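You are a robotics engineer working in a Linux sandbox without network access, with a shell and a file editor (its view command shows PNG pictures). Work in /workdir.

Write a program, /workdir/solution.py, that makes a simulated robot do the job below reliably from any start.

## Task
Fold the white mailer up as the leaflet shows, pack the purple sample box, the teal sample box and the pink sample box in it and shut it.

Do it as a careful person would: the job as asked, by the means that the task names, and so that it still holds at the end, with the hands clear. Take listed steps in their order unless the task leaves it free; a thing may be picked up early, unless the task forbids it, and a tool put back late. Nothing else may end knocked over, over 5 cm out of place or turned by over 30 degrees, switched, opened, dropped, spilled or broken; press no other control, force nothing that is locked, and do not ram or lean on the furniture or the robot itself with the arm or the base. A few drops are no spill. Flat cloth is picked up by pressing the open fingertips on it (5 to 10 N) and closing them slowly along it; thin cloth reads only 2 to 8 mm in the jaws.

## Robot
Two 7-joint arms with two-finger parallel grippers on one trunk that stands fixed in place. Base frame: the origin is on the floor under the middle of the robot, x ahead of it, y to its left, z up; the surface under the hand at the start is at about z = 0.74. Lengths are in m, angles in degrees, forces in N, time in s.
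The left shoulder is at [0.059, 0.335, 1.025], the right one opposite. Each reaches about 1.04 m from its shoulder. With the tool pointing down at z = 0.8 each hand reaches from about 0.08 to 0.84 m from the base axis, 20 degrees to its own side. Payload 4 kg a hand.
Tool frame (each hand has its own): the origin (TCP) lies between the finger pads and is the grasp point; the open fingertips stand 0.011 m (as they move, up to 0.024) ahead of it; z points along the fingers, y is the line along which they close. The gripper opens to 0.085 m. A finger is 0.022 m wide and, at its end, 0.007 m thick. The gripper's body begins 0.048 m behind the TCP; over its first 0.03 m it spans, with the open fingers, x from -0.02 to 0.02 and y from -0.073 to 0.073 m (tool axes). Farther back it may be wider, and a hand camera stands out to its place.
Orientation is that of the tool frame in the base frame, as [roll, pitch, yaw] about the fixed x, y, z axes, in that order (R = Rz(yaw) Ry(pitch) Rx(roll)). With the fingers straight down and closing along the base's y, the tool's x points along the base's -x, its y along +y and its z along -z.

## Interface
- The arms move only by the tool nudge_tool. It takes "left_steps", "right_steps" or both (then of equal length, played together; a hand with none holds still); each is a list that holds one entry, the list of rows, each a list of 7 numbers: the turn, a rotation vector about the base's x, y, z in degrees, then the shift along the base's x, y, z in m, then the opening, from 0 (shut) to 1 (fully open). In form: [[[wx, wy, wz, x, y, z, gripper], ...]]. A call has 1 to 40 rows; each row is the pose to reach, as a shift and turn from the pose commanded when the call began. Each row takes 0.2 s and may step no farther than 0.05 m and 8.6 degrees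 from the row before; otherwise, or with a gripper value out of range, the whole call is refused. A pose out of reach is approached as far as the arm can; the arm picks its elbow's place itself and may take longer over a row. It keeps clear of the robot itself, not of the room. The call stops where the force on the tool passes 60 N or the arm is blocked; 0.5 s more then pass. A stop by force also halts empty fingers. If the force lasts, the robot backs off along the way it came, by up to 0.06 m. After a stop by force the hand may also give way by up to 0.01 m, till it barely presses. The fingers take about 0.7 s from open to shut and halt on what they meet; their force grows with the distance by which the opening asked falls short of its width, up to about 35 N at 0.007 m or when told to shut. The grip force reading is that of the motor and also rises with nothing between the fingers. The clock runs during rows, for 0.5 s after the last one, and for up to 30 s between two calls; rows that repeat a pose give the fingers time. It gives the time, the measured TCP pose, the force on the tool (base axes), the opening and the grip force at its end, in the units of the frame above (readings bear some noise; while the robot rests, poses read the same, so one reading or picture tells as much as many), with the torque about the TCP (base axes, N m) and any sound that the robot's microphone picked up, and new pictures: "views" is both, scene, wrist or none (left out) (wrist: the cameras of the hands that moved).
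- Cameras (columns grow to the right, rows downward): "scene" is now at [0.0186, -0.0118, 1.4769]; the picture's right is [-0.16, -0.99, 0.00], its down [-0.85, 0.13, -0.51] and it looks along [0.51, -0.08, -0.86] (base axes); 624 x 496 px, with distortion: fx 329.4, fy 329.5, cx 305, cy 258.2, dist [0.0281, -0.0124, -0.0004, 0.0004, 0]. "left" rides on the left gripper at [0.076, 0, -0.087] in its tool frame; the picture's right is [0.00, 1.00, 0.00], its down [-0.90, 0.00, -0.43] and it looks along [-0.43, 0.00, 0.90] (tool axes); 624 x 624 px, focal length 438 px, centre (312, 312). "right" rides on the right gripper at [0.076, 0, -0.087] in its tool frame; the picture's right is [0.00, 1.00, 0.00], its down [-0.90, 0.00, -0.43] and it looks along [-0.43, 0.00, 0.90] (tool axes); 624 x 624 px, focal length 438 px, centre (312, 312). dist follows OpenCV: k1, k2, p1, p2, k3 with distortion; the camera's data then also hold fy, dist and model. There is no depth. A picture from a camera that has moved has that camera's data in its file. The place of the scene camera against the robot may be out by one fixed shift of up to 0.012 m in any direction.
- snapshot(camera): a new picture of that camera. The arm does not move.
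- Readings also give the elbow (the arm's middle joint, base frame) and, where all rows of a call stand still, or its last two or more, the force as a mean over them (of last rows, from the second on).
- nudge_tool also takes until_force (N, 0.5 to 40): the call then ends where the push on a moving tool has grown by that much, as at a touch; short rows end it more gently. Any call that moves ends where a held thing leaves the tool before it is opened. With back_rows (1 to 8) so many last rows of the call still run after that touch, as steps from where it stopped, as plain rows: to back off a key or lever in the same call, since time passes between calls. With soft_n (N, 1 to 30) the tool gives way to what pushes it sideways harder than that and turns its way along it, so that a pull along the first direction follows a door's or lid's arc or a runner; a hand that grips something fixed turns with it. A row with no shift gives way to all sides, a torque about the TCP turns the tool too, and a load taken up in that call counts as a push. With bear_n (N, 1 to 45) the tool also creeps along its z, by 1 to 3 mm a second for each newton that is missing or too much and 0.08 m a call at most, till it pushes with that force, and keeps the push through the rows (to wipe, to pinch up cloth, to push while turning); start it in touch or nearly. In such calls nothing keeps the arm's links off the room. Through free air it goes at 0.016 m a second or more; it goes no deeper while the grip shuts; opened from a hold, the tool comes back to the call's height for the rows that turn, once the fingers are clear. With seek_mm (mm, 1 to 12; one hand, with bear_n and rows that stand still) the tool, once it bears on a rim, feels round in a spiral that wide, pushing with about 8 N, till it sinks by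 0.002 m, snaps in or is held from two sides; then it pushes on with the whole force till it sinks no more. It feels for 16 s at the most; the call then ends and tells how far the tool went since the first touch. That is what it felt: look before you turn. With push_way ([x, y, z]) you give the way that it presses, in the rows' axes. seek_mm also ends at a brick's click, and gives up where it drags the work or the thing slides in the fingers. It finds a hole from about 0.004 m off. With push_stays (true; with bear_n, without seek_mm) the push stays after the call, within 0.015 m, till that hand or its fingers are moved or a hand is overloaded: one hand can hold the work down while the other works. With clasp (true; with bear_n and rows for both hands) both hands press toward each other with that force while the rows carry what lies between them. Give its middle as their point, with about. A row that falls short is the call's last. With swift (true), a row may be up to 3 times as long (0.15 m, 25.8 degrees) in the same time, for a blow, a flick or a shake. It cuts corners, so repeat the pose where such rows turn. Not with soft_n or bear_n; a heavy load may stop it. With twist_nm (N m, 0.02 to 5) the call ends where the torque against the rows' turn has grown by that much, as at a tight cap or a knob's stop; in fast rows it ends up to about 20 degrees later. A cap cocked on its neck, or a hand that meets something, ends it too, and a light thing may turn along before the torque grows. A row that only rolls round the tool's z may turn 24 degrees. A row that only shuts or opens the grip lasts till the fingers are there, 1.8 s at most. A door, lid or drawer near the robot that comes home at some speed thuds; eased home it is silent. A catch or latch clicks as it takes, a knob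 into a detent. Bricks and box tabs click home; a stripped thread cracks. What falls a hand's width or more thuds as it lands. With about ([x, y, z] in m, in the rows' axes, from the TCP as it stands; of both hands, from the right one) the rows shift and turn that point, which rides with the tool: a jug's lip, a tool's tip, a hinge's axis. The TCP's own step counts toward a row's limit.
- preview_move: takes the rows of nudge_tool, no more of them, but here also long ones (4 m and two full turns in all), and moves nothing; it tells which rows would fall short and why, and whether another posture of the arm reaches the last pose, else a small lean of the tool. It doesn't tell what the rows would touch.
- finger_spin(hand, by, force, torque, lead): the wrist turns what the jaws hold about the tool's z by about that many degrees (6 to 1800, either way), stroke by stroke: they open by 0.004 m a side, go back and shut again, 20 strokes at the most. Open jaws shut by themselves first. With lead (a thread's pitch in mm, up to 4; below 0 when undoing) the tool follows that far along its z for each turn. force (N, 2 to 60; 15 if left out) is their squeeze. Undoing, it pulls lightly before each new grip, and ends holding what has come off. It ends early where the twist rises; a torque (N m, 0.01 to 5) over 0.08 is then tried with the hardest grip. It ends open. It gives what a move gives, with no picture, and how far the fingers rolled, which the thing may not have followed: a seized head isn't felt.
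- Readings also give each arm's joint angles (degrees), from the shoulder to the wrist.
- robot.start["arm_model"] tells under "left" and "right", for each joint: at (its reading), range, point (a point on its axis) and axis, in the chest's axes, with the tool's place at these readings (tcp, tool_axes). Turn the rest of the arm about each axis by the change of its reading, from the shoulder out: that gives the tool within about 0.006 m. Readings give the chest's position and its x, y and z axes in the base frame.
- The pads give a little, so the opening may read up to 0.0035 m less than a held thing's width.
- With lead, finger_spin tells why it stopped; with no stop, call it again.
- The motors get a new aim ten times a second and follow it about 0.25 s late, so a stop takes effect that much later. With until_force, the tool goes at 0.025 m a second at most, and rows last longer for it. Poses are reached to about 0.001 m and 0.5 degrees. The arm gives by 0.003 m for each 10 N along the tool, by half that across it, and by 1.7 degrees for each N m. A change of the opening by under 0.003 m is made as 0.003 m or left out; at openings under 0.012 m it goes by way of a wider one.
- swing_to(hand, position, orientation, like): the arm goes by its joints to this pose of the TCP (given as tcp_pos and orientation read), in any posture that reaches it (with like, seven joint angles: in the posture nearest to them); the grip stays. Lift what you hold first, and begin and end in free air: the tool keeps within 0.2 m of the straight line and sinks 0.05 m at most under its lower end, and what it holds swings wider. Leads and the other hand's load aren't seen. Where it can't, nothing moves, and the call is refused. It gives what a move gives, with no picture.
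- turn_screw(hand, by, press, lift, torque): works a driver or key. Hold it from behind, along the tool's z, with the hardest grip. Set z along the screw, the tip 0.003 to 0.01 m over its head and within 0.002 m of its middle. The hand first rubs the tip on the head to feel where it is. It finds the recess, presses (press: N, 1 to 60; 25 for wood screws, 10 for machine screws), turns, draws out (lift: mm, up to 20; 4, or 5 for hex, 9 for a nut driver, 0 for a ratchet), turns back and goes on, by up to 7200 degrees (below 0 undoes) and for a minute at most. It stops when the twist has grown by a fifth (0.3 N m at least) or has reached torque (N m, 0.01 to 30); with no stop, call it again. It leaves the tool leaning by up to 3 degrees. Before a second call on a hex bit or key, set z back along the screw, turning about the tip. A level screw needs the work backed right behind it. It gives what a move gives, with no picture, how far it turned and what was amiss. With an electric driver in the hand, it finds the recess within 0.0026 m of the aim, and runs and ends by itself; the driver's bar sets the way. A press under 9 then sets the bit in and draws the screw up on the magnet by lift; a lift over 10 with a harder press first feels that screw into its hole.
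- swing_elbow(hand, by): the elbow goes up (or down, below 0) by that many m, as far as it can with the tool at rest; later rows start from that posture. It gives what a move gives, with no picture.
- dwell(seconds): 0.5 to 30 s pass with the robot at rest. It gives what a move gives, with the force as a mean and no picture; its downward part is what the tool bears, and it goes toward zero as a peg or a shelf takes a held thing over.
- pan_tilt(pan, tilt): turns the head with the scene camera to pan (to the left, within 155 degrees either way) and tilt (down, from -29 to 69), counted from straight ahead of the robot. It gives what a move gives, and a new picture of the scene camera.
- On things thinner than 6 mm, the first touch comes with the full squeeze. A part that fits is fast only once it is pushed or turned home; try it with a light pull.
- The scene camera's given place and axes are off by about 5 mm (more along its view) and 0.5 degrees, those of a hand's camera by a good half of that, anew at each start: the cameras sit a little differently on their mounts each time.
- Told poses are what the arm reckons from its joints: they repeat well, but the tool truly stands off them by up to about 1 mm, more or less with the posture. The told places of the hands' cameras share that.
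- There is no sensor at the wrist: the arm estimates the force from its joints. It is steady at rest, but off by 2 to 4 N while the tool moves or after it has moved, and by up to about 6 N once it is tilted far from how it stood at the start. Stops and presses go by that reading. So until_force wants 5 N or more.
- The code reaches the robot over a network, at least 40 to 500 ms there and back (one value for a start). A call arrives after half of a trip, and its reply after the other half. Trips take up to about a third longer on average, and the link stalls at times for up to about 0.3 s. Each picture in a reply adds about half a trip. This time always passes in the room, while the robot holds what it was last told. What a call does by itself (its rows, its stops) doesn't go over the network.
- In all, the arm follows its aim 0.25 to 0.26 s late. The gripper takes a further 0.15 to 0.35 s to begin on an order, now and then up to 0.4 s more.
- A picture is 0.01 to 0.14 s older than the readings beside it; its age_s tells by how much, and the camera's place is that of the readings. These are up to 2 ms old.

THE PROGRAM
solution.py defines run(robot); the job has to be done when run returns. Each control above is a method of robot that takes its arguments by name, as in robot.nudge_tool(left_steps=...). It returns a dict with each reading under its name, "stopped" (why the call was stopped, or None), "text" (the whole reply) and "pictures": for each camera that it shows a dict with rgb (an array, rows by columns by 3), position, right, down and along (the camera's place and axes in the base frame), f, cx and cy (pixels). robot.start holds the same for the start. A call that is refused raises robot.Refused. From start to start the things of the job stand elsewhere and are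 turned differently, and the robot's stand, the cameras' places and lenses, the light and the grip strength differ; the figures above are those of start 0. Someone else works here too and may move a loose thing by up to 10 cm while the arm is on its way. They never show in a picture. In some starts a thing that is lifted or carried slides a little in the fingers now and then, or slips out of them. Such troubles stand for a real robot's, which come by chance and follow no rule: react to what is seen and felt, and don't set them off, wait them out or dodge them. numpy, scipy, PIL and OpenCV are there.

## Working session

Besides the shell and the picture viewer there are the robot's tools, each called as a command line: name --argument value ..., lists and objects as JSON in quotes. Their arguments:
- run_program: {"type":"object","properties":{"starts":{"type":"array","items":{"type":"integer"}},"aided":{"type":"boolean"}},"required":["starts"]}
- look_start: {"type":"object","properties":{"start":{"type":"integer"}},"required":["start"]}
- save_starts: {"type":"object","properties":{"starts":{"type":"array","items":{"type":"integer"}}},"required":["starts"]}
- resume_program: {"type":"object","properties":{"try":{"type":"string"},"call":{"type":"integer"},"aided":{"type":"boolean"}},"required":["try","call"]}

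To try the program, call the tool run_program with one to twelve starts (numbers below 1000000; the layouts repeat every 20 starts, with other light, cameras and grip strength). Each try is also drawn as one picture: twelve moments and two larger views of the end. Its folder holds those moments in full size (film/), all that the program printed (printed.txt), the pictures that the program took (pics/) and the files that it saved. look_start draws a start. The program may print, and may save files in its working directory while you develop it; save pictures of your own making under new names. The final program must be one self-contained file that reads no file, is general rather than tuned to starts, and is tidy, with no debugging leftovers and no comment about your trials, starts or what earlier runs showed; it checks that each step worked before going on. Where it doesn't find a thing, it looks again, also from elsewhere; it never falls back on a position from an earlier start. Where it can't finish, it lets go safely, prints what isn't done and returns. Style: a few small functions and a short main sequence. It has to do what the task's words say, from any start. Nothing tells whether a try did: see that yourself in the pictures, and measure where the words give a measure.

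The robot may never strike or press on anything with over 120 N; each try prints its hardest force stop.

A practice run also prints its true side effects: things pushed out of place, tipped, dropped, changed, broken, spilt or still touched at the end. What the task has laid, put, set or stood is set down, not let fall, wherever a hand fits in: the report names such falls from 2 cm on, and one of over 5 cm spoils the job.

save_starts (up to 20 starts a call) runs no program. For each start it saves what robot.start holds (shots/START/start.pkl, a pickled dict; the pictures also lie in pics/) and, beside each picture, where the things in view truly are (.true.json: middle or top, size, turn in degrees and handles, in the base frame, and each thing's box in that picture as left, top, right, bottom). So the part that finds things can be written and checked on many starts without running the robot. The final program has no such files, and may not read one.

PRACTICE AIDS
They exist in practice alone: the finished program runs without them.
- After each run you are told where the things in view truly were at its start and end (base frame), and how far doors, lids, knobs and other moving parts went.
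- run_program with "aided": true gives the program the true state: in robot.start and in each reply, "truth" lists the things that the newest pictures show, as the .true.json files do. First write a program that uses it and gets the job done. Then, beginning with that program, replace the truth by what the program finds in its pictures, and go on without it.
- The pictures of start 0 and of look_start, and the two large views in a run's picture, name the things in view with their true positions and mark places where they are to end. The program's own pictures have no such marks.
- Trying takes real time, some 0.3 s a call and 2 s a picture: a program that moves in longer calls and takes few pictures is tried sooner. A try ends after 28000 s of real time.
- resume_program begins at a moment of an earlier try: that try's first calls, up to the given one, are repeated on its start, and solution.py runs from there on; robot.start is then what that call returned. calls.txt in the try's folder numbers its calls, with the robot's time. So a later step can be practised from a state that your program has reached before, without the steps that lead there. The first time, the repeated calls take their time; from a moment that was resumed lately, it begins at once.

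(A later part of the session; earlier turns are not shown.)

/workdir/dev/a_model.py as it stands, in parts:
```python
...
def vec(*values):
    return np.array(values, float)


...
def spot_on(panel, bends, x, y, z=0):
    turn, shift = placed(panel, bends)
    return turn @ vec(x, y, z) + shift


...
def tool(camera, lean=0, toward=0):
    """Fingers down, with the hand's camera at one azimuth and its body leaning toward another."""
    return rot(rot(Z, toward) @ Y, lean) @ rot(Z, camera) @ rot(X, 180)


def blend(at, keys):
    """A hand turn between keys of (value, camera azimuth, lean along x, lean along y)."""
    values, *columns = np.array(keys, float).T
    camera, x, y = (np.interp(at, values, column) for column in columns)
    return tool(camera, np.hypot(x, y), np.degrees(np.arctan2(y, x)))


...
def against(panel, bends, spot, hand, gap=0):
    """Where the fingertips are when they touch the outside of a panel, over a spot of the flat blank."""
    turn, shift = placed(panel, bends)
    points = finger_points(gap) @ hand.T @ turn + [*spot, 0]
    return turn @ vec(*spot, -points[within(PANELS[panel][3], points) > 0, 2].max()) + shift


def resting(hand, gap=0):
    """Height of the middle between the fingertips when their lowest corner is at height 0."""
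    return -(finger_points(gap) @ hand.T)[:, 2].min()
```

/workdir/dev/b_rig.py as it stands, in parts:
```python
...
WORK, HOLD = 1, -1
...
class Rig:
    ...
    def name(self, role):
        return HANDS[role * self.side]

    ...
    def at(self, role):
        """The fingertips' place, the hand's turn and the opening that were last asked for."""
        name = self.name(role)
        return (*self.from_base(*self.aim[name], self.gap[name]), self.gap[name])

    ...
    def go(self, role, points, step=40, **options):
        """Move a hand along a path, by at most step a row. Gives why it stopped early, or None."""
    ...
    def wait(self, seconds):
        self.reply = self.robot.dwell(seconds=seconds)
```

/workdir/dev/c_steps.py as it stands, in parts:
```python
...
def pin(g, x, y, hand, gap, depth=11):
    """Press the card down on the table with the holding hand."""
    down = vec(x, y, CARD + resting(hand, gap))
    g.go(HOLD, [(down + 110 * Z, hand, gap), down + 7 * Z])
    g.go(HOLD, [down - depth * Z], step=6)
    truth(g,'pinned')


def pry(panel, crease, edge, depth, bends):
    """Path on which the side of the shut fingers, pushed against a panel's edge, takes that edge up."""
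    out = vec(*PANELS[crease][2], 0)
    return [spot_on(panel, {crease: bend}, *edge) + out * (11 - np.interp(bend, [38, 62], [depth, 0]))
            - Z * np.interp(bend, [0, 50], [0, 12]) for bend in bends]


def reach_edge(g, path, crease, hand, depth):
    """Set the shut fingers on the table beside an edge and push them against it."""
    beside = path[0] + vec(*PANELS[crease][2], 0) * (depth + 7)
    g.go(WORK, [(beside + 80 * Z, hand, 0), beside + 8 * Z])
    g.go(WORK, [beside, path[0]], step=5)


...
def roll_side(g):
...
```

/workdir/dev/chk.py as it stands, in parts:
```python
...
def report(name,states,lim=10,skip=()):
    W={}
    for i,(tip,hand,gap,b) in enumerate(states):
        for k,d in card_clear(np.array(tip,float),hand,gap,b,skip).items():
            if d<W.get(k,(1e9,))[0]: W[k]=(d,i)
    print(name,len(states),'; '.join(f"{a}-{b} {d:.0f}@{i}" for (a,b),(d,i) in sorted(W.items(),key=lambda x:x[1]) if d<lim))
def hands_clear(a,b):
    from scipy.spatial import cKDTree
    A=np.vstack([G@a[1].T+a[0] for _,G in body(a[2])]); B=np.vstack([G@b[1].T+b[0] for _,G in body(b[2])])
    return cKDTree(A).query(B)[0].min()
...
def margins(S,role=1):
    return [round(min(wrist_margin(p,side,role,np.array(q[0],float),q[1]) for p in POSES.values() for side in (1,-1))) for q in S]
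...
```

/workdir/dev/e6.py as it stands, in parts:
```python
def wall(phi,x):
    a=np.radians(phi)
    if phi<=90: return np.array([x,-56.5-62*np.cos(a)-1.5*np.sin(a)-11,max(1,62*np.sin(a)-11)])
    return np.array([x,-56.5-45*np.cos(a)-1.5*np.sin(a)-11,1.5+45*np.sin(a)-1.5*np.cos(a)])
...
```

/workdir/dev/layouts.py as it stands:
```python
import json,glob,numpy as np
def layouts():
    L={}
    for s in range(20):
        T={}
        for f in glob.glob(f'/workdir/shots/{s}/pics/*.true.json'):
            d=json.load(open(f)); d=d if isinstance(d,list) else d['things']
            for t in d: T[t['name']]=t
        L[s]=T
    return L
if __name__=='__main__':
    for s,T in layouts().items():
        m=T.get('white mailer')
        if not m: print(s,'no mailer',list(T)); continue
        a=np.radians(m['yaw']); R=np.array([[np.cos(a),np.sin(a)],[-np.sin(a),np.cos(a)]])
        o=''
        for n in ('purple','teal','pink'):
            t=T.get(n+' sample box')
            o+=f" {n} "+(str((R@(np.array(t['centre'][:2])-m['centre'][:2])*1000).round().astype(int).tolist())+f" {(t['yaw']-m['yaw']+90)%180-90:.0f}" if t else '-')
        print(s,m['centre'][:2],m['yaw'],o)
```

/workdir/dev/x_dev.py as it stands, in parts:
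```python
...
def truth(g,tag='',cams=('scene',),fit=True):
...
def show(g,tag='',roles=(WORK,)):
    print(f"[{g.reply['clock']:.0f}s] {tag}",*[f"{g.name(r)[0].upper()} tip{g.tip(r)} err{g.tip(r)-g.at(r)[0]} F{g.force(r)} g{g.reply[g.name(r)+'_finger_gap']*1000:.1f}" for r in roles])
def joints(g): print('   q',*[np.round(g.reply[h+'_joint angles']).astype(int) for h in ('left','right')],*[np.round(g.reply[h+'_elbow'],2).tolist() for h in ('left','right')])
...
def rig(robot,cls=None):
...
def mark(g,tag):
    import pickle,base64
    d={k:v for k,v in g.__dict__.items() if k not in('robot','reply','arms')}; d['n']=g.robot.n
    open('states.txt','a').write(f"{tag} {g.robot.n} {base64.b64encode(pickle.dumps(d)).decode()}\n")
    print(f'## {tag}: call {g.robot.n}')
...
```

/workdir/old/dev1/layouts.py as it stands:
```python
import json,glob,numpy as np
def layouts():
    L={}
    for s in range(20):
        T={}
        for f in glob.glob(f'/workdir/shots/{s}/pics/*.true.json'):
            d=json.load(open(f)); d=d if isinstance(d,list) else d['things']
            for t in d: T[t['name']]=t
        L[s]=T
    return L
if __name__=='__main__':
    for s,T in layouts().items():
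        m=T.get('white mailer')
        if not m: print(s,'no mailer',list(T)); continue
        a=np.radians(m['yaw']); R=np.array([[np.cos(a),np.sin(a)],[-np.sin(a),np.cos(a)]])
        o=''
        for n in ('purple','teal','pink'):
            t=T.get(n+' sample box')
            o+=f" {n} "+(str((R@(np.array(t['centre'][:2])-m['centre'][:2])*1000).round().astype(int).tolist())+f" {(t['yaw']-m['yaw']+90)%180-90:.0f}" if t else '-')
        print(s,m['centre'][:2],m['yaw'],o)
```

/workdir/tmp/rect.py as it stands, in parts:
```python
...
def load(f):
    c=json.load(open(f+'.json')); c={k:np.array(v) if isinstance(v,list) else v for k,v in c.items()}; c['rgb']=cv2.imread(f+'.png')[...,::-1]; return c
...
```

```bash
cd /workdir; cat dev/c_steps.py dev/x_dev.py dev/e.py dev/mk dev/res; cat dev/state.py | head -c 1500
```

```text
# ---------------------------------------------------------------- folding

def park(g, role, hand):
    """Take a hand up and out to its side, and give it the turn for its next step."""
    tip = g.at(role)[0]
    if tip[2] < 150:
        g.go(role, [[*tip[:2], max(tip[2] + 20, 90)], [role * 230, tip[1], 170]])
    g.swing(role, [role * 230, -10, 190], hand)


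def pin(g, x, y, hand, gap, depth=11):
    """Press the card down on the table with the holding hand."""
    down = vec(x, y, CARD + resting(hand, gap))
    g.go(HOLD, [(down + 110 * Z, hand, gap), down + 7 * Z])
    g.go(HOLD, [down - depth * Z], step=6)
    truth(g,'pinned')


def pry(panel, crease, edge, depth, bends):
    """Path on which the side of the shut fingers, pushed against a panel's edge, takes that edge up."""
    out = vec(*PANELS[crease][2], 0)
    return [spot_on(panel, {crease: bend}, *edge) + out * (11 - np.interp(bend, [38, 62], [depth, 0]))
            - Z * np.interp(bend, [0, 50], [0, 12]) for bend in bends]


def reach_edge(g, path, crease, hand, depth):
    """Set the shut fingers on the table beside an edge and push them against it."""
    beside = path[0] + vec(*PANELS[crease][2], 0) * (depth + 7)
    g.go(WORK, [(beside + 80 * Z, hand, 0), beside + 8 * Z])
    g.go(WORK, [beside, path[0]], step=5)


def raise_front(g):
    hand, holder = tool(90), tool(0, 40, 180)
    park(g, HOLD, holder)
    park(g, WORK, hand)
    pin(g, -12, 64, holder, 85, depth=19)
    path = pry('front', 'front', (30, -119), 14, range(0, 86, 3))
    reach_edge(g, path, 'front', hand, 14); show(g,'pushed',(1,-1))
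    g.go(WORK,path[:12]); show(g,'33'); truth(g,fit=False)
    g.go(WORK,path[12:18]); show(g,'51'); truth(g,fit=False)
    path = path[18:] + [against('front', {'front': bend}, (42, -106), hand) for bend in range(90, 146, 5)]
    g.go(WORK, path)
    g.wait(4); show(g,'over'); truth(g)
    g.go(WORK, [against('front', {'front': bend}, (42, -106), hand) for bend in (125, 110, 90, 70)] + [[42, -100, 90]])


def lift_back(g):
    hand, holder = tool(0, 8, 270), tool(285)
    park(g, HOLD, holder)
    park(g, WORK, hand)
    pin(g, -10, -15, holder, 85, depth=20)
    def beside(bend, off):
        return spot_on('tuck', {'back': bend}, 85 + off, 243) - Z * np.interp(bend, [0, 70], [0, 5]) + resting(hand) * Z
    g.go(WORK, [(beside(0, 7) + 80 * Z, hand, 0), beside(0, 7) + 8 * Z])
    g.go(WORK, [beside(0, 7), beside(0, -11)], step=5); show(g,'pushed',(1,-1))
    g.go(WORK, [beside(bend, -11) for bend in [*range(2, 20, 2), *range(20, 91, 3)]])
    g.wait(2); show(g,'90'); truth(g,fit=False)
    g.go(WORK, [beside(bend, -11) for bend in range(85, 54, -5)] + [beside(55, 50)]); truth(g,'released')


def push_back(g):
    park(g, HOLD, tool(180, 3, 180))
    pin(g, -196, 8, tool(180, 3, 180), 70)
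    def behind(bend):
        hand = blend(bend, [(45, 10, 45, 3), (100, 20, 12, 14)])
        return against('tuck', {'back': bend}, (50, 245), hand), hand
    first = behind(32)
    g.go(WORK, [(first[0] + vec(110, 0, 60), first[1]), first[0] + 70 * X, first])
    g.go(WORK, [behind(bend) for bend in range(36, 65, 4)]); show(g,'64'); truth(g,fit=False)
    g.go(WORK, [behind(bend) for bend in range(68, 143, 5)] + [behind(143)])
    g.wait(4); show(g,'over'); truth(g,fit=False)
    g.go(WORK, [behind(bend) for bend in range(135, 64, -10)])
    g.go(WORK, [g.at(WORK)[0] + 130 * X]); truth(g,'back')


EARS = {'right back ear': ((127, 69), [(0, 0, 38, 13), (60, 0, 40, 8), (90, 10, 34, -8), (125, 20, 14, -19)]),
        'right front ear': ((123, -69), [(0, 0, 36, -5), (60, 0, 26, 0), (110, 20, 13, 5), (145, 45, 6, 8)])}


def behind_ear(ear, bend):
    spot, keys = EARS[ear]
    hand = blend(bend, keys)
    tip = against(ear, {'front': 80, 'back': 80, ear: bend}, spot, hand)
    return vec(*tip[:2], CARD + 3 + resting(hand)), hand


def fold_ear(g, ear):
    first = behind_ear(ear, -15)
    g.go(WORK, [(first[0] + vec(70, 0, 90), first[1], 0), first[0] + vec(35, 0, 15), first])
    for bends in (range(-10, 21, 6), range(26, 61, 8), range(66, 101, 8), range(104, 129, 8), range(134, 151, 8)):
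        g.go(WORK, [behind_ear(ear, bend) for bend in bends]); show(g,f'{ear} {bends[-1]}'); truth(g,cams=('scene',g.name(WORK)),fit=False)
    g.wait(3)
    g.go(WORK, [behind_ear(ear, bend) for bend in (140, 130, 120)])
    g.go(WORK, [g.at(WORK)[0] + vec(0, 0, 70), [200, 0, 130]]); truth(g,'released',cams=('scene',g.name(WORK)))


def fold_ears(g):
    for ear in EARS:
        fold_ear(g, ear)


def roll_side(g):
    hand = tool(0)
    path = pry('right inner', 'right outer', (220, -10), 10, range(0, 91, 2))
    reach_edge(g, path, 'right outer', hand, 10); show(g,'pushed',(1,-1))
    g.go(WORK, path[:13]); show(g,'24'); truth(g,fit=False)
    g.go(WORK, path[13:]); show(g,'90'); truth(g,fit=False)
    hand = tool(90, 20, 270)
    g.go(WORK, [([103, -12, 116], hand)])
    def rolling(roll):
        """The inner finger rides on the inner wall, while the outer one closes in on the outer wall."""
        x, z = vec(82, 66) + rot(Z, roll)[:2, :2] @ [1.5, np.interp(roll, [90, 180], [47, 38])]
        inner = x + np.interp(roll, [0, 60, 90], [15, 8, 0])
        outer = max(inner + 20, 90 + np.interp(roll, [90, 125], [14, 0])) if roll < 125 else 90
        return [(inner + outer) / 2, -14, z + resting(hand)], hand, outer - inner
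    for rolls in (range(0, 61, 6), range(66, 121, 6), range(125, 156, 5), range(160, 181, 5)):
        g.go(WORK, [rolling(roll) for roll in rolls]); show(g,f'roll {rolls[-1]}'); truth(g,fit=False); mark(g,f'roll{rolls[-1]}')
    g.go(WORK, [(g.at(WORK)[0], hand, 0)]); g.wait(1); show(g,'shut'); truth(g,fit=False)


# ---- development aids
np.set_printoptions(precision=1,suppress=True,linewidth=200)
TN={'front wall':'front','back wall':'back','tuck flap':'tuck'}
def tname(n):
    n=n[13:]; return TN.get(n,n.replace(' wall top',' top').replace(' wall','').replace('lid wing','wing'))
def abbr(n): return ''.join(w[0] for w in n.split()).upper() if ' ' in n else n
BENDS={}; THINGS={}
def truth(g,tag='',cams=('scene',),fit=True):
    T={}
    for c in cams:
        for t in g.robot.snapshot(camera=c).get('truth') or []: T[t['name']]=t
    THINGS.update(T)
    B={tname(n):t['now'] for n,t in T.items() if n.startswith('white mailer ') and 'now' in t}
    BENDS.update(B)
    m=T.get('white mailer'); o=''
    if m:
        new=vec(m['centre'][0]*1000,m['centre'][1]*1000,m['yaw'])
        P=[(np.array(T['white mailer '+n]['pivot'][:2])*1000,q) for n,q in (('left outer wall',(-88.3,0)),('right outer wall',(88.3,0)),('front wall',(0,-56.5)),('back wall',(0,56.4))) if 'white mailer '+n in T]+[(new[:2].copy(),(0,0))]
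        ax=[np.degrees(np.arctan2(*(np.array(T['white mailer '+n]['axis'][:2])[::-1])))+d for n,d in (('left outer wall',-90),('right outer wall',90),('front wall',180),('back wall',0)) if 'white mailer '+n in T]
        if ax: new[2]+=np.clip(np.mean([(a-new[2]+180)%360-180 for a in ax]),-.5,.5)*0.6
        new[:2]=np.mean([p-rot(Z,new[2])[:2,:2]@q for p,q in P],0)
        o=f"{new} z{m['centre'][2]*1000:.0f} t{m['tilt']}"
        if fit: g.pose=new
    print('  T',tag,o,' '.join(f"{abbr(n)}={v:.0f}" for n,v in sorted(B.items()) if abs(v)>1.5))
def show(g,tag='',roles=(WORK,)):
    print(f"[{g.reply['clock']:.0f}s] {tag}",*[f"{g.name(r)[0].upper()} tip{g.tip(r)} err{g.tip(r)-g.at(r)[0]} F{g.force(r)} g{g.reply[g.name(r)+'_finger_gap']*1000:.1f}" for r in roles])
def joints(g): print('   q',*[np.round(g.reply[h+'_joint angles']).astype(int) for h in ('left','right')],*[np.round(g.reply[h+'_elbow'],2).tolist() for h in ('left','right')])
class Loud:
    def __init__(s,r): s.r=r; s.start=r.start; s.Refused=r.Refused; s.n=0
    def __getattr__(s,k):
        def f(**a):
            r=getattr(s.r,k)(**a); s.n+=1
            extra=[l for l in r['text'].split('\n') if l.strip() and not l.startswith(('clock','left_','right_','chest','head','left joints','right joints'))]
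            if extra and k not in('snapshot','preview_move'): print(f'   ! {s.n} {k}',' | '.join(extra)[:260])
            return r
        return f
def rig(robot,cls=None):
    resumed='arm_model' not in robot.start or robot.start['clock']>0
    if 'arm_model' not in robot.start: robot.start['arm_model']=ARM_MODEL
    g=(cls or Rig)(Loud(robot))
    for h in g.gap:
        if g.gap[h]<5: g.gap[h]=0
    if resumed and STATE:
        import pickle,base64
        d=pickle.loads(base64.b64decode(STATE)); g.robot.n=d.pop('n'); g.__dict__.update(d)
    if 'truth' in robot.start: truth(g,'start')
    return g
def mark(g,tag):
    import pickle,base64
    d={k:v for k,v in g.__dict__.items() if k not in('robot','reply','arms')}; d['n']=g.robot.n
    open('states.txt','a').write(f"{tag} {g.robot.n} {base64.b64encode(pickle.dumps(d)).decode()}\n")
    print(f'## {tag}: call {g.robot.n}')
ARM_MODEL={'left': {'at': [-6.16, 29.62, -39.26, 81.16, 18.81, 75.91, 145.96], 'range': [[-175.0, 175.0], [-126.0, 126.0], [-175.0, 175.0], [2.0, 145.0], [-175.0, 175.0], [-117.0, 117.0], [-175.0, 175.0]], 'point': [[0.06, 0.33, -0.1284], [0.0594, 0.3353, 0.0], [0.1621, 0.3528, 0.1829], [0.2625, 0.3587, 0.3678], [0.4271, 0.2404, 0.3188], [0.5122, 0.1828, 0.2929], [0.5119, 0.1828, 0.1255]], 'axis': [[0.0, 0.0, -1.0], [-0.1073, 0.9942, 0.0], [0.4914, 0.053, 0.8693], [0.464, 0.8288, -0.3128], [0.8038, -0.5423, -0.2445], [0.5593, 0.829, -0.0001], [-0.001, 0.0006, -1.0]], 'slides': [False, False, False, False, False, False, False], 'tcp': [0.5118, 0.1828, -0.0166], 'tool_axes': [[-1.0, -0.0006, 0.001], [-0.0006, 1.0, 0.0006], [-0.001, 0.0006, -1.0]]}, 'right': {'at': [-14.08, 31.9, -50.1, 84.35, 24.77, 75.3, 141.96], 'range': [[-175.0, 175.0], [-126.0, 126.0], [-175.0, 175.0], [2.0, 145.0], [-175.0, 175.0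], [-117.0, 117.0], [-175.0, 175.0]], 'point': [[0.06, -0.33, -0.1284], [0.0587, -0.3352, 0.0], [0.165, -0.3684, 0.1786], [0.2698, -0.3905, 0.3598], [0.4256, -0.2613, 0.3095], [0.5061, -0.198, 0.2826], [0.506, -0.1978, 0.1151]], 'axis': [[0.0, 0.0, 1.0], [0.2432, 0.97, 0.0], [-0.5126, 0.1285, -0.8489], [-0.4757, 0.7806, 0.4054], [-0.7618, -0.596, 0.2538], [-0.6162, 0.7876, 0.0003], [0.0001, -0.0002, 1.0]], 'slides': [False, False, False, False, False, False, False], 'tcp': [0.506, -0.1978, -0.0269], 'tool_axes': [[-1.0, 0.0, 0.0001], [0.0, 1.0, 0.0002], [-0.0001, 0.0002, -1.0]]}}
def run(robot):
    g=rig(robot)
    fold_ears(g); joints(g); mark(g,'ears1')
#!/bin/sh
cd /workdir; cat dev/a_model.py dev/b_rig.py dev/c_steps.py dev/x_dev.py dev/state.py "$@" > solution.py; python3 -c "import solution"
#!/bin/sh
# dev/res RUNNUMBER TAG : embed the state saved at that mark
cd /workdir; grep "^$2 " runs/$1_*/states.txt | tail -1 | awk '{print "STATE=\"" $3 "\""}' > dev/state.py; grep "^$2 " runs/$1_*/states.txt | tail -1 | cut -d' ' -f1,2
STATE="gASVWgIAAAAAAAB9lCiMBHNpZGWUSv////+MBHBvc2WUjBZudW1weS5fY29yZS5tdWx0aWFycmF5lIwMX3JlY29uc3RydWN0lJOUjAVudW1weZSMB25kYXJyYXmUk5RLAIWUQwFilIeUUpQoSwFLA4WUaAaMBWR0eXBllJOUjAJmOJSJiIeUUpQoSwOMATyUTk5OSv////9K/////0sAdJRiiUMYU6XNaBrjf0DrjY3igwRQQKxwMeiYxVbAlHSUYowDYWltlH2UKIwFcmlnaHSUXZQoaAVoCEsAhZRoCoeUUpQoSwFLA4WUaBKJQxjVGYVCEBeAQEyhS+BmnmDABIw/685jh0CUdJRiaAVoCEsAhZRoCoeUUpQoSwFLA0sDhpRoEolDSOA4LlZNaJO/cYZ8SIb+779hEdf5CkZQP8X9E7pM8++/jkCrzR5vkz8cgoD+isqqPw7J70jHy6q/JFZdDvWfobwd5hLtxfTvv5R0lGJljARsZWZ0lF2UKGgFaAhLAIWUaAqHlFKUKEsBSwOFlGgSiUMYH9CV35mShUAzkjorq71vQMHJ3xPsl4xAlHSUYmgFaAhLAIWUaAqHlFKUKEsBSwNLA4aUaBKJQ0gM5kjGuqnLP18y34IG/O4/2vsAkDURwL+vPLFh57PpP0v9gwma7M+/F5KLAp9P4b935rIec8Phv5+Gq1TLeZA/qps6Qqac6r+UdJRiZXWMA2dhcJR9lChoGWgDjAZzY2FsYXKUk5RoEkMIAAAAAACAUUCUhpRSlGgnaDhoEkMIAAAAAAAAAACUhpRSlHWMAW6USzJ1Lg=="
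```

resume_program --try "020_start19" --call 50 --aided true

```text
start 19: the program ran to its end; ended at 192 s after 43 calls; force stops 0; side effects: mailer right inner is still touched; picture: runs/021_start19/film.png
truly, at the start (base frame, m): white mailer middle [0.503, 0.064, 0.741], turned -90.0 degrees; purple sample box middle [0.577, 0.346, 0.748], turned -86.0 degrees; white mailer inside top [0.507, 0.064, 0.743], turned -90.0 degrees; teal sample box middle [0.703, 0.358, 0.748], turned 169.0 degrees; pink sample box middle [0.738, -0.131, 0.748], turned 98.0 degrees; white mailer right front ear middle [0.415, -0.045, 0.741], turned to -0.0 degrees (shut 90.0, open 0.0); white mailer right outer wall middle [0.502, -0.056, 0.741], turned to -0.0 degrees (shut 90.0, open 0.0); white mailer right wall top middle [0.501, -0.091, 0.741], turned to 0.0 degrees (shut 90.0, open 0.0); white mailer right inner wall middle [0.501, -0.125, 0.741], turned to 0.0 degrees (shut 90.0, open 0.0); white mailer front wall middle [0.415, 0.065, 0.741], turned to 0.0 degrees (shut 90.0, open 0.0); white mailer right back ear middle [0.588, -0.046, 0.741], turned to 0.0 degrees (shut 90.0, open 0.0); roller bush middle [0.65, 0.57, 0.745], turned -90.0 degrees; white mailer back wall middle [0.591, 0.064, 0.741], turned to -0.0 degrees (shut 90.0, open 0.0); pinch roller middle [0.73, 0.53, 0.751], turned -90.0 degrees; roller bush middle [0.65, 0.63, 0.745], turned -90.0 degrees; white mailer left inner wall middle [0.504, 0.253, 0.741], turned to 0.0 degrees (shut 90.0, open 0.0)
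truly, at the end (base frame, m): white mailer middle [0.511, 0.064, 0.742], turned -91.0 degrees; purple sample box middle [0.577, 0.346, 0.748], turned -86.0 degrees; white mailer inside top [0.515, 0.064, 0.743], turned -91.0 degrees; pink sample box middle [0.738, -0.131, 0.748], turned 98.0 degrees; white mailer right inner wall middle [0.507, -0.125, 0.741], turned to 0.2 degrees (shut 90.0, open 0.0); white mailer right wall top middle [0.508, -0.09, 0.741], turned to -0.2 degrees (shut 90.0, open 0.0); white mailer right outer wall middle [0.508, -0.056, 0.742], turned to -0.0 degrees (shut 90.0, open 0.0); white mailer right back ear middle [0.582, -0.047, 0.766], turned to -1.3 degrees (shut 90.0, open 0.0); white mailer right front ear middle [0.442, -0.044, 0.77], turned to -0.7 degrees (shut 90.0, open 0.0); white mailer left inner wall middle [0.516, 0.253, 0.742], turned to -0.1 degrees (shut 90.0, open 0.0); white mailer left wall top middle [0.515, 0.219, 0.742], turned to -0.0 degrees (shut 90.0, open 0.0); white mailer left lid wing middle [0.635, 0.161, 0.841], turned to 0.1 degrees (shut 90.0, open 0.0); white mailer right lid wing middle [0.63, -0.039, 0.841], turned to 0.2 degrees (shut 90.0, open 0.0); white mailer left front ear middle [0.471, 0.151, 0.778], turned to 88.4 degrees (shut 90.0, open 0.0); white mailer left back ear middle [0.566, 0.15, 0.78], turned to 85.1 degrees (shut 90.0, open 0.0); white mailer left outer wall middle [0.515, 0.184, 0.742], turned to 0.1 degrees (shut 90.0, open 0.0)
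truly, parts that move: white mailer right front ear turns from 90 (shut) to 0 (open) degrees: -0 at the start, -0.8 to -0 on the way, -0.7 at the end; white mailer right outer wall turns from 90 (shut) to 0 (open) degrees: -0 at the start, -0.5 to 2.2 on the way, -0 at the end; white mailer right wall top turns from 90 (shut) to 0 (open) degrees: 0 at the start, -0.2 to 0.3 on the way, -0.2 at the end; white mailer right inner wall turns from 90 (shut) to 0 (open) degrees: 0 at the start, 0 to 0.2 on the way, 0.2 at the end; white mailer front wall turns from 90 (shut) to 0 (open) degrees: 0 at the start, 0 to 83.6 on the way, 74.4 at the end; white mailer right back ear turns from 90 (shut) to 0 (open) degrees: 0 at the start, -1.5 to 0.1 on the way, -1.3 at the end; white mailer back wall turns from 90 (shut) to 0 (open) degrees: -0 at the start, -0 to 135.5 on the way, 56.9 at the end; white mailer left inner wall turns from 90 (shut) to 0 (open) degrees: 0 at the start, -0.1 to 0 on the way, -0.1 at the end
  T start [510.2  64.1 -91.1] z742 t0 back=75 front=78
[154s] right back ear 20 L tip[130.3  60.9  12.7] err[ 0.2  1.2 -1.4] F[ 0.9  1.6 -0.7] g0.0
  T  [509.9  64.  -91.1] z742 t0 back=78 LBE=14
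[156s] right back ear 58 L tip[118.4  30.5  12.9] err[ 0.6  0.4 -1.1] F[ 1.5  1.2 -1.4] g0.0
  T  [509.7  64.  -91.1] z742 t0 back=83 LBE=53
[158s] right back ear 98 L tip[91.4 16.7 11.7] err[ 0.1  0.7 -1.1] F[ 1.7 -0.7 -0.9] g0.0
  T  [509.7  64.  -91.1] z742 t0 LBE=97
[160s] right back ear 128 L tip[68.6 19.5  9.5] err[-0.2  0.8 -0.4] F[ 0.1 -0.5 -1.1] g0.0
  T  [509.6  64.  -91.1] z742 t0 back=72 front=78 LBE=126
[162s] right back ear 150 L tip[52.7 30.8  9.1] err[-0.5  0.6 -0.9] F[ 2.3 -0.6 -1.2] g0.0
  T  [509.6  64.  -91.1] z742 t0 back=68 front=78 LBE=148
  T released [510.   64.3 -91.1] z742 t0 LBE=85
[175s] right front ear 20 L tip[128.6 -66.7  11.8] err[ 0.   0.6 -0.5] F[ 0.7 -2.3  0.8] g0.0
  T  [510.1  64.2 -91.1] z742 t0 front=78 LBE=85 LFE=10
[177s] right front ear 58 L tip[117.6 -34.1   9.8] err[ 0.2  0.4 -1.1] F[ 0.5 -1.5 -1.5] g0.0
  T  [511.6  64.3 -91.8] z742 t0 front=84 LBE=85 LFE=52
[179s] right front ear 98 L tip[ 92.2 -19.2   7.8] err[-0.1  0.6 -1.4] F[ 2.3  0.4 -1.2] g0.0
  T  [511.6  64.3 -91.8] z742 t0 front=82 LBE=85 LFE=98
[181s] right front ear 128 L tip[ 71.9 -21.    7.3] err[ 0.4  0.6 -0.9] F[ 2.2 -1.  -1.7] g0.0
  T  [511.6  64.3 -91.8] z742 t0 front=80 LBE=85 LFE=131
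[184s] right front ear 150 L tip[ 58.9 -28.    7.4] err[ 0.2  0.6 -0.7] F[ 0.7  0.9 -0.8] g0.0
  T  [511.6  64.4 -91.3] z742 t0 back=57 front=74 LBE=85 LFE=153
  T released [511.3  64.3 -91.3] z742 t0 LBE=85 LFE=88
   q [-11  35 -17  91  -2  61 -64] [  12   48  -16   96   15   38 -126] [0.29, 0.38, 1.37] [0.36, -0.27, 1.31]
## ears1: call 93
```

View /workdir/runs/021_start19/film.png

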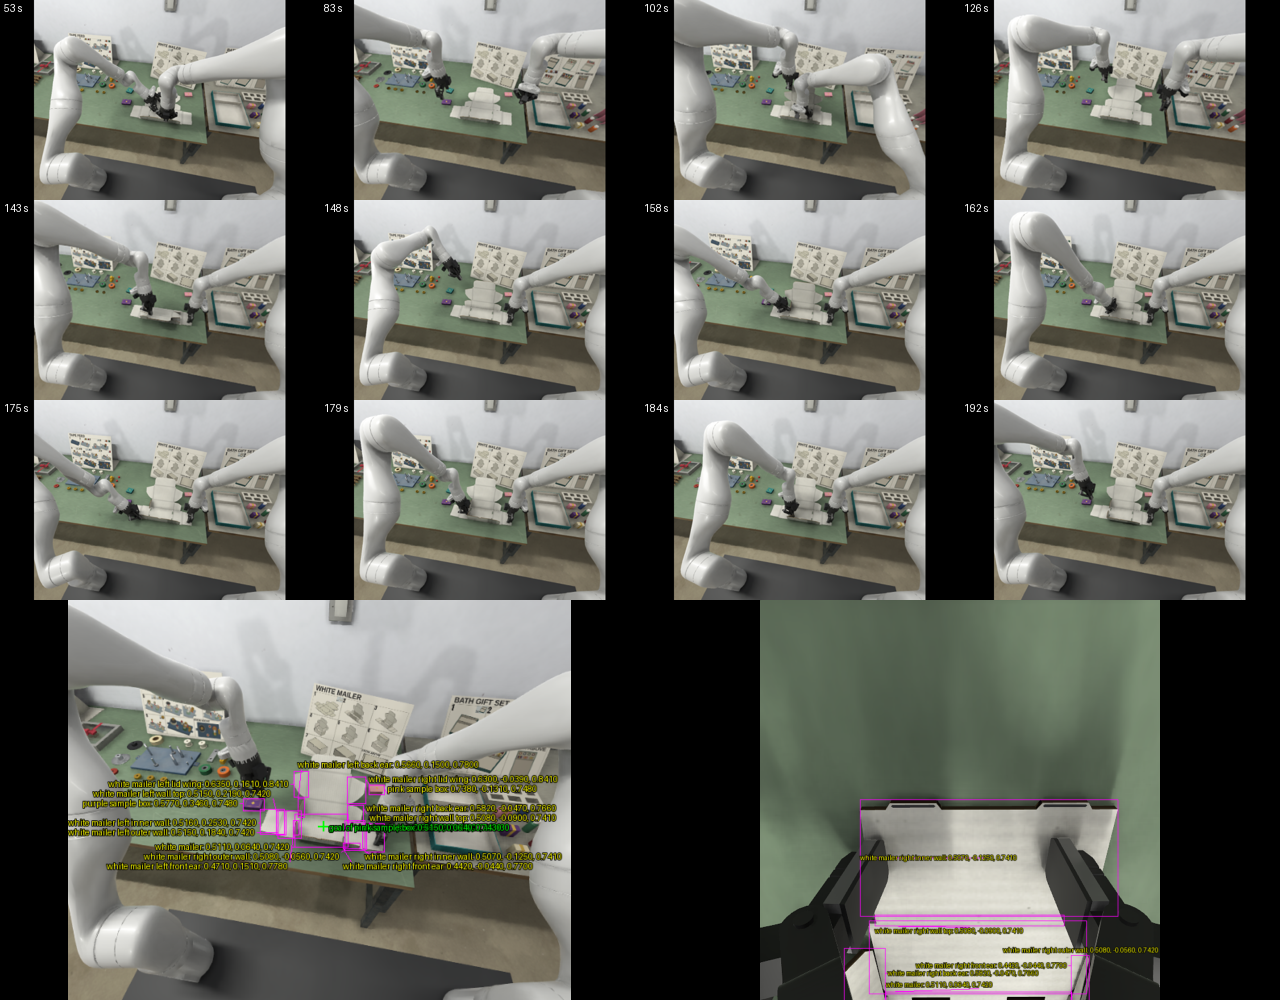

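```bash
cd /workdir; dev/res 021 ears1; cat > dev/e.py <<'EOF'
def square_back(g):
    def behind(bend):
        hand = blend(bend, [(45, 10, 45, 3), (100, 20, 12, 14)])
        return against('tuck', {'back': bend}, (50, 245), hand), hand
    first = behind(48)
    g.go(WORK, [(first[0] + vec(130, 0, 30), first[1]), first[0] + 90 * X, first])
    g.go(WORK, [behind(bend) for bend in range(52, 101, 4)]); g.wait(2); show(g,'100'); truth(g,fit=False)
    g.go(WORK, [behind(bend) for bend in range(95, 64, -10)])
    g.go(WORK, [g.at(WORK)[0] + 130 * X]); truth(g,'back')
def run(robot):
    g=rig(robot)
    square_back(g); mark(g,'square')
    roll_side(g); joints(g); mark(g,'side1')
EOF
dev/mk dev/e.py; cat dev/chk.py; python3 - <<'EOF'
import json
d=json.load(open('/workdir/shots/19/pics/000_scene.true.json')) if False else None
import glob
print(glob.glob('/workdir/shots/19/*')+glob.glob('/workdir/shots/19/pics/*'))
EOF
```

```text
ears1 93
import sys; sys.path.insert(0,'/workdir'); sys.path.insert(0,'/workdir/dev')
from solution import *
from layouts import layouts
def body(gap=0):
    P=[]
    def box(x0,x1,y0,y1,u0,u1,tag,st=5):
        n=lambda a,b:np.linspace(a,b,max(2,int(abs(b-a)/st)+1))
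        G=np.stack(np.meshgrid(n(x0,x1),n(y0,y1),-n(u0,u1)),-1).reshape(-1,3); P.append((tag,G))
    P.append(('finger',finger_points(gap)))
    sh=tip_ahead(gap)-tip_ahead(0)
    K=[]
    for u in np.arange(47,106+sh,4):
        w=np.interp(u,[47,90+sh*0.3],[31+gap/2,62+gap*0.13])
        for s in (1,-1):
            for y in np.linspace(max(gap/2*(1-(u-47)/25),0),w,8):
                for x in (-1,1): K.append((x*(19.5 if y<w-14 else 14),s*y,-u))
    P.append(('knuckle',np.array(K)))
    C=[(r*np.cos(a),r*np.sin(a),-u-sh) for u,r in [(u,np.interp(u,[100,130,160,170],[25,38,38,46])) for u in range(100,340,8)] for a in np.arange(0,6.28,.3)]
    P.append(('body',np.array(C)))
    box(-57,-32,-15,15,113+sh,150+sh,'block'); box(65,100,-22,22,113+sh,150+sh,'camera'); box(35,82,-45,45,165+sh,200+sh,'module',8)
    return P
def card_clear(tip,hand,gap,bends,skip=()):
    out={}
    for tag,G in body(gap):
        W=G@hand.T+tip
        out[(tag,'table')]=W[:,2].min()
        for n in PANELS:
            T,t=placed(n,bends); L=(W-t)@T
            a=-within(PANELS[n][3],L); b=np.abs(L[:,2]-1.5)-1.5
            d=np.where((a>0)&(b>0),np.hypot(a,b),np.maximum(a,b)).min()
            if (tag,n) not in skip: out[(tag,n)]=d
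    return out
def report(name,states,lim=10,skip=()):
    W={}
    for i,(tip,hand,gap,b) in enumerate(states):
        for k,d in card_clear(np.array(tip,float),hand,gap,b,skip).items():
            if d<W.get(k,(1e9,))[0]: W[k]=(d,i)
    print(name,len(states),'; '.join(f"{a}-{b} {d:.0f}@{i}" for (a,b),(d,i) in sorted(W.items(),key=lambda x:x[1]) if d<lim))
def hands_clear(a,b):
    from scipy.spatial import cKDTree
    A=np.vstack([G@a[1].T+a[0] for _,G in body(a[2])]); B=np.vstack([G@b[1].T+b[0] for _,G in body(b[2])])
    return cKDTree(A).query(B)[0].min()
POSES={s:vec(T['white mailer']['centre'][0]*1000,T['white mailer']['centre'][1]*1000,T['white mailer']['yaw']) for s,T in layouts().items()}
def wrist_margin(pose,side,role,tip,hand):
    turn=rot(Z,pose[2])*[side,1,1]; w=vec(*pose[:2],740)+turn@(tip-hand[:,2]*333)
    d=np.linalg.norm(w-vec(60,-335*side*role,1025)); return min(d-244,735-d)
def reach_report(name,variants,role=1,both=True):
    o=[]
    for s,p in POSES.items():
        m=[max(min(wrist_margin(p,side,role,np.array(q[0],float),q[1]) for q in v) for v in variants) for side in (1,-1)]
        m=min(m) if both else max(m)
        if m<25: o.append(f"{s}:{m:.0f}")
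    print(name,'reach',' '.join(o))
def margins(S,role=1):
    return [round(min(wrist_margin(p,side,role,np.array(q[0],float),q[1]) for p in POSES.values() for side in (1,-1))) for q in S]
def sched(b,keys):
    K=np.array(keys,float); cam,lx,ly=[np.interp(b,K[:,0],K[:,i]) for i in (1,2,3)]
    return tool(cam,np.hypot(lx,ly),np.degrees(np.arctan2(ly,lx)))
['/workdir/shots/19/start.pkl', '/workdir/shots/19/pics', '/workdir/shots/19/pics/000_scene.png', '/workdir/shots/19/pics/000_left.json', '/workdir/shots/19/pics/000_left.png', '/workdir/shots/19/pics/000_scene.json', '/workdir/shots/19/pics/000_scene.true.json', '/workdir/shots/19/pics/000_right.true.json', '/workdir/shots/19/pics/000_right.png', '/workdir/shots/19/pics/000_left.true.json', '/workdir/shots/19/pics/000_right.json']
```

resume_program --try "021_start19" --call 93 --aided true

```text
start 19: the program ran to its end; ended at 239 s after 26 calls; force stops 0; side effects: mailer left front ear is still touched; mailer right inner is still touched; picture: runs/022_start19/film.png
truly, at the start (base frame, m): white mailer middle [0.503, 0.064, 0.741], turned -90.0 degrees; purple sample box middle [0.577, 0.346, 0.748], turned -86.0 degrees; white mailer inside top [0.507, 0.064, 0.743], turned -90.0 degrees; teal sample box middle [0.703, 0.358, 0.748], turned 169.0 degrees; pink sample box middle [0.738, -0.131, 0.748], turned 98.0 degrees; white mailer right front ear middle [0.415, -0.045, 0.741], turned to -0.0 degrees (shut 90.0, open 0.0); white mailer right outer wall middle [0.502, -0.056, 0.741], turned to -0.0 degrees (shut 90.0, open 0.0); white mailer right wall top middle [0.501, -0.091, 0.741], turned to 0.0 degrees (shut 90.0, open 0.0); white mailer right inner wall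 middle [0.501, -0.125, 0.741], turned to 0.0 degrees (shut 90.0, open 0.0); white mailer front wall middle [0.415, 0.065, 0.741], turned to 0.0 degrees (shut 90.0, open 0.0); white mailer right back ear middle [0.588, -0.046, 0.741], turned to 0.0 degrees (shut 90.0, open 0.0); roller bush middle [0.65, 0.57, 0.745], turned -90.0 degrees; white mailer back wall middle [0.591, 0.064, 0.741], turned to -0.0 degrees (shut 90.0, open 0.0); pinch roller middle [0.73, 0.53, 0.751], turned -90.0 degrees; roller bush middle [0.65, 0.63, 0.745], turned -90.0 degrees; white mailer left inner wall middle [0.504, 0.253, 0.741], turned to 0.0 degrees (shut 90.0, open 0.0)
truly, at the end (base frame, m): white mailer middle [0.512, 0.063, 0.742], turned -91.0 degrees; purple sample box middle [0.577, 0.346, 0.748], turned -86.0 degrees; white mailer inside top [0.516, 0.062, 0.743], turned -91.0 degrees; pink sample box middle [0.738, -0.131, 0.748], turned 98.0 degrees; white mailer right inner wall middle [0.507, -0.127, 0.741], turned to 0.2 degrees (shut 90.0, open 0.0); white mailer left front ear middle [0.471, 0.149, 0.779], turned to 88.6 degrees (shut 90.0, open 0.0); white mailer right wall top middle [0.508, -0.092, 0.741], turned to -0.1 degrees (shut 90.0, open 0.0); white mailer left back ear middle [0.554, 0.149, 0.777], turned to 85.0 degrees (shut 90.0, open 0.0); white mailer left outer wall middle [0.515, 0.183, 0.742], turned to -0.2 degrees (shut 90.0, open 0.0); white mailer right outer wall middle [0.509, -0.057, 0.742], turned to -0.1 degrees (shut 90.0, open 0.0); white mailer left wall top middle [0.515, 0.217, 0.742], turned to 5.7 degrees (shut 90.0, open 0.0); white mailer front wall middle [0.445, 0.064, 0.771], turned to 70.2 degrees (shut 90.0, open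 0.0); white mailer right back ear middle [0.574, -0.049, 0.771], turned to -1.3 degrees (shut 90.0, open 0.0); white mailer right front ear middle [0.442, -0.046, 0.77], turned to -0.7 degrees (shut 90.0, open 0.0); white mailer left inner wall middle [0.516, 0.251, 0.745], turned to 0.3 degrees (shut 90.0, open 0.0); white mailer back wall middle [0.576, 0.061, 0.772], turned to 74.9 degrees (shut 90.0, open 0.0)
truly, parts that move: white mailer right front ear turns from 90 (shut) to 0 (open) degrees: -0 at the start, -0.8 to -0 on the way, -0.7 at the end; white mailer right outer wall turns from 90 (shut) to 0 (open) degrees: -0 at the start, -0.5 to 0.2 on the way, -0.1 at the end; white mailer right wall top turns from 90 (shut) to 0 (open) degrees: 0 at the start, -0.2 to 0.2 on the way, -0.1 at the end; white mailer right inner wall turns from 90 (shut) to 0 (open) degrees: 0 at the start, 0 to 0.2 on the way, 0.2 at the end; white mailer front wall turns from 90 (shut) to 0 (open) degrees: 0 at the start, 0 to 83.6 on the way, 70.2 at the end; white mailer right back ear turns from 90 (shut) to 0 (open) degrees: 0 at the start, -1.4 to 0 on the way, -1.3 at the end; white mailer back wall turns from 90 (shut) to 0 (open) degrees: -0 at the start, -0 to 92.4 on the way, 74.9 at the end; white mailer left inner wall turns from 90 (shut) to 0 (open) degrees: 0 at the start, -0.1 to 15.4 on the way, 0.3 at the end
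  T start [511.3  64.3 -91.3] z742 t0 LBE=85 LFE=88
[202s] 100 L tip[ 50.4  36.7 188.7] err[ 0.4  0.6 -0.6] F[ 0.3  1.7 -0.4] g0.0
  T  [511.1  64.1 -91.1] z742 t0 back=92 LBE=85 lid=10
  T back [511.2  64.3 -91.1] z742 t0 back=75 front=70 LBE=85
## square: call 101
[211s] pushed L tip[229.4  -9.   -0.6] err[ 8.4  1.  -0.6] F[13.6 -2.1  3.8] g0.0 R tip[-196.8    9.1    2.4] err[-0.4  1.6  9.8] F[-1.9 -3.6 18.6] g72.3
[214s] 24 L tip[213.2  -9.6  46.5] err[ 3.   0.4 -1.5] F[ 6.3 -1.3  1. ] g0.0
  T  [511.3  62.3 -91.1] z741 t0 LBE=85 LFE=88 LI=15 LO=3 LT=23
[222s] 90 L tip[100.3  -9.4 120. ] err[-0.4  0.6 -1.3] F[ 1.  -0.9 -1.1] g0.0
  T  [512.   62.3 -91.1] z742 t0 LBE=85 LFE=88 LT=6
[228s] roll 60 L tip[ 76.9 -13.6  93.4] err[-0.1  0.4 -1.1] F[ 1.7 -0.5 -1.3] g54.1
  T  [511.9  62.5 -91.1] z742 t0 front=70 LBE=85 LFE=88
## roll60: call 110
[231s] roll 120 L tip[ 67.5 -13.4  47.1] err[-0.1  0.6 -2. ] F[ 2.3 -0.6 -0.8] g48.8
  T  [511.8  62.6 -91.1] z742 t0 back=75 front=70 LBE=85 LFE=88 LT=6
## roll120: call 112
[233s] roll 155 L tip[ 77.1 -13.6  32.8] err[ 0.3  0.4 -0.9] F[ 1.7 -0.5  0.4] g26.9
  T  [511.8  62.6 -91.1] z742 t0 back=75 front=70 LBE=85 LFE=88 LT=6
## roll155: call 114
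[235s] roll 180 L tip[ 84.8 -13.   30.2] err[-0.4  1.  -1.6] F[ 1.2 -0.9  0.2] g9.1
  T  [511.8  62.6 -91.1] z742 t0 back=75 front=70 LBE=85 LFE=88 LT=6
## roll180: call 116
[239s] shut L tip[ 84.4 -13.4  30.9] err[-0.9  0.6 -0.9] F[-1.1 -0.7  0. ] g3.2
  T  [511.8  62.6 -91.1] z742 t0 back=75 front=70 LBE=85 LFE=89 LT=6
   q [ 31  35   4 121  47   9 -74] [  12   47  -16   96   15   38 -126] [0.27, 0.21, 1.37] [0.36, -0.27, 1.31]
## side1: call 119
```

```bash
cd /workdir; grep -n "pushed\|90\b" runs/020_start19/printed.txt | head -8; python3 - <<'EOF'
import re
s=open('dev/c_steps.py').read()
i=s.index('def roll_side')
s=s[:i]+'''def side_bends(outer, roll):
    top = min(0.58 * roll, 90)
    return {'front': 85, 'back': 85, 'right front ear': 90, 'right back ear': 90,
            'right outer': outer, 'right top': top, 'right inner': roll - top}


def behind_side(outer):
    """The shut fingers push the bent side panel up by its inner wall."""
    hand = blend(outer, [(20, 0, 0, 0), (50, 45, 8, -8), (80, 90, 15, -20)])
    spot = (np.interp(outer, [25, 90], [206, 199]), -12)
    return against('right inner', side_bends(outer, 62), spot, hand), hand, 0


def rolling(roll):
    """One finger rides on the inner wall, while the other one closes in on the outer wall."""
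    hand = blend(roll, [(110, 90, 15, -20), (155, 90, 0, -20)])
    across = hand[:, 1] * np.sign(hand[0, 1])
    inner = spot_on('right inner', side_bends(90, roll), np.interp(roll, [120, 180], [199, 203]), -12)
    inner = inner + Z * resting(hand, 0) * np.interp(roll, [130, 180], [1, 0]) + X * np.interp(roll, [62, 90], [4, 0])
    gap = (90 + np.interp(roll, [90, 135], [16, 0]) - inner[0]) / across[0]
    return inner + across * gap / 2, hand, gap


def roll_side(g):
    hand = tool(0)
    pin(g, -45, -10, tool(180, 10, 180), 0, depth=19)
    path = pry('right inner', 'right top', (220, -12), 10, range(0, 61, 3))
    reach_edge(g, path, 'right top', hand, 10); show(g,'pushed',(1,-1))
    g.go(WORK, path[:12]); show(g,'33'); truth(g,fit=False)
    g.go(WORK, path[12:]); show(g,'60'); truth(g,fit=False); mark(g,'pried')
    for outers in (range(10, 31, 4), range(34, 61, 4), range(62, 91, 4)):
        g.go(WORK, [behind_side(outer) for outer in outers]); show(g,f'outer {outers[-1]}'); truth(g,fit=False)
    mark(g,'outer')
    for rolls in (range(66, 91, 4), range(94, 121, 4), range(124, 153, 4), range(156, 181, 4)):
        g.go(WORK, [rolling(roll) for roll in rolls]); show(g,f'roll {rolls[-1]}'); truth(g,cams=('scene',g.name(WORK)),fit=False)
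    g.go(WORK, [(*g.at(WORK)[:2], 0)]); g.wait(1); show(g,'shut'); truth(g,cams=('scene',g.name(WORK)),fit=False)
'''
open('dev/c_steps.py','w').write(s)
EOF
dev/res 022 square; cat > dev/e.py <<'EOF'
def run(robot):
    g=rig(robot)
    g.go(HOLD,[g.at(HOLD)[0]+110*Z])
    roll_side(g); joints(g); mark(g,'side1')
    g.go(WORK, [(*g.at(WORK)[:2], 30)]); g.go(WORK,[g.at(WORK)[0]+vec(0,-20,90)]); truth(g,'open',cams=('scene',g.name(WORK)),fit=False)
EOF
dev/mk dev/e.py; cat > /tmp/c.py <<'EOF'
from chk import *
path = pry('right inner', 'right top', (220, -12), 10, range(0, 61, 3))
print(path[-3:])
S=[(*behind_side(o),{**side_bends(o,62),'left front ear':90,'left back ear':90}) for o in range(10,91,8)]
for s in S: print(s[0], spot_on('right inner',s[3],220,-12))
report('outer',S)
R=[(*rolling(o),{**side_bends(90,o),'left front ear':90,'left back ear':90}) for o in [*range(66,181,12),180]]
for s in R: print(s[0], round(s[2]), spot_on('right inner',s[3],220,-12))
report('roll',R)
H=(vec(-45,-10,3),tool(180,10,180),0)
report('hold',[(*H,{**side_bends(90,180),'back':90,'front':90,'left front ear':90,'left back ear':90,'left outer':90,'left top':90,'left inner':90})])
print([round(hands_clear(s,H)) for s in S+R])
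print(margins(S+R), margins([H],-1))
EOF
cd dev; python3 /tmp/c.py 2>&1 || PYTHONPATH=. python3 /tmp/c.py
```

```text
1:  T start [510.6  63.8 -90. ] z741 t0 front=78
2:  T pinned [507.8  64.6 -90. ] z741 t0 front=78
3:[95s] pushed L tip[ 80.2 244.9   1. ] err[ 6.2  1.9 -0. ] F[7.2 2.1 0.8] g0.0 R tip[-9.5 -9.7  2.6] err[ 1.3  2.5 19.6] F[-3.1 -5.  30.6] g86.1
4:[105s] 90 L tip[ 81.2  62.7 182.6] err[ 7.2  1.4 -1.4] F[11.3  0.5 -1.4] g0.0
11:[143s] over L tip[ 50.  -90.3 117.9] err[-0.   0.8 -1. ] F[ 0.8 -0.2  0.6] g0.0
22:   q [  2  32 -13  95  13  57 -90] [  12   47  -16   96   15   37 -126] [0.28, 0.33, 1.38] [0.36, -0.27, 1.31]
square 101
Traceback (most recent call last):
  File "/tmp/c.py", line 1, in <module>
    from chk import *
ModuleNotFoundError: No module named 'chk'Traceback (most recent call last):
  File "/tmp/c.py", line 1, in <module>
    from chk import *
  File "/workdir/dev/chk.py", line 2, in <module>
    from solution import *
  File "/workdir/solution.py", line 6, in <module>
    import cv2
ModuleNotFoundError: No module named 'cv2'
```

```bash
cd /workdir; cat > dev/py <<'EOF'
#!/bin/sh
cd /workdir; (echo "import sys; sys.path.insert(0,'/workdir/dev')"; cat) > /tmp/_c.py; python3 /tmp/_c.py
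EOF
chmod +x dev/py; dev/py < /tmp/c.py
```

```text
[array([200.6, -12. ,  44.2]), array([198.9, -12. ,  46.3]), array([197.1, -12. ,  48.2])]
[186.6 -12.   57.5] [175.7 -12.   75.7]
[175.5 -12.   71. ] [164.5 -12.   87.2]
[164.5 -12.   82.4] [151.8 -12.   97. ]
[152.5 -12.   91.4] [137.9 -12.  104.9]
[138.8 -12.   98.4] [123.  -12.  110.8]
[124.1 -12.  103.3] [107.5 -12.  114.6]
[108.7 -12.  105.8] [ 91.6 -12.  116.2]
[ 93.3 -12.  106. ] [ 75.6 -12.  115.5]
[ 78.4 -12.  104.1] [ 59.8 -12.  112.7]
[ 64.4 -12.  100.5] [ 44.6 -12.  107.6]
[ 51.2 -12.   95.2] [ 30.3 -12.  100.5]
outer 11 finger-right inner -0@7
[ 78.3 -10.7  86.2] 57 [ 28.1 -12.   96.5]
[ 75.7 -10.6  77. ] 63 [ 23.2 -12.   83.8]
[ 74.  -10.5  67.4] 66 [ 20.9 -12.   70.3]
[ 71.9 -10.6  58.8] 62 [ 21.5 -12.   56.8]
[ 70.7 -10.9  51.1] 55 [ 24.8 -12.   43.6]
[ 70.3 -11.3  44.7] 46 [ 30.7 -12.   31.5]
[ 71.1 -11.7  37.5] 38 [ 38.9 -12.   20.9]
[ 74.3 -11.9  30.6] 31 [ 49.1 -12.   12.2]
[ 78.2 -12.   25. ] 24 [ 60.8 -12.    6.3]
[ 82.6 -12.   21.1] 15 [ 73.3 -12.    3.3]
[ 84.9 -12.   19.8] 10 [ 79.8 -12.    2.8]
roll 11 knuckle-right outer -1@9; knuckle-right inner -1@10; finger-right inner -1@8; knuckle-right top -0@10; finger-right outer 0@6; finger-right top 2@10; knuckle-right front ear 2@9; finger-right front ear 3@6; finger-right back ear 8@10
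hold 1 finger-floor -1@0; finger-table 1@0; knuckle-front 2@0; knuckle-lid 3@0; knuckle-left wing 3@0; knuckle-left inner 4@0; knuckle-left top 5@0; knuckle-left front ear 8@0; knuckle-left back ear 10@0
[144, 135, 129, 125, 123, 107, 92, 77, 66, 55, 41, 44, 37, 33, 33, 34, 29, 24, 20, 23, 29, 32]
[38, 52, 51, 44, 37, 29, 15, 1, -15, -26, -23, -39, -42, -46, -48, -46, -38, -31, -24, -22, -26, -27] [64]
```

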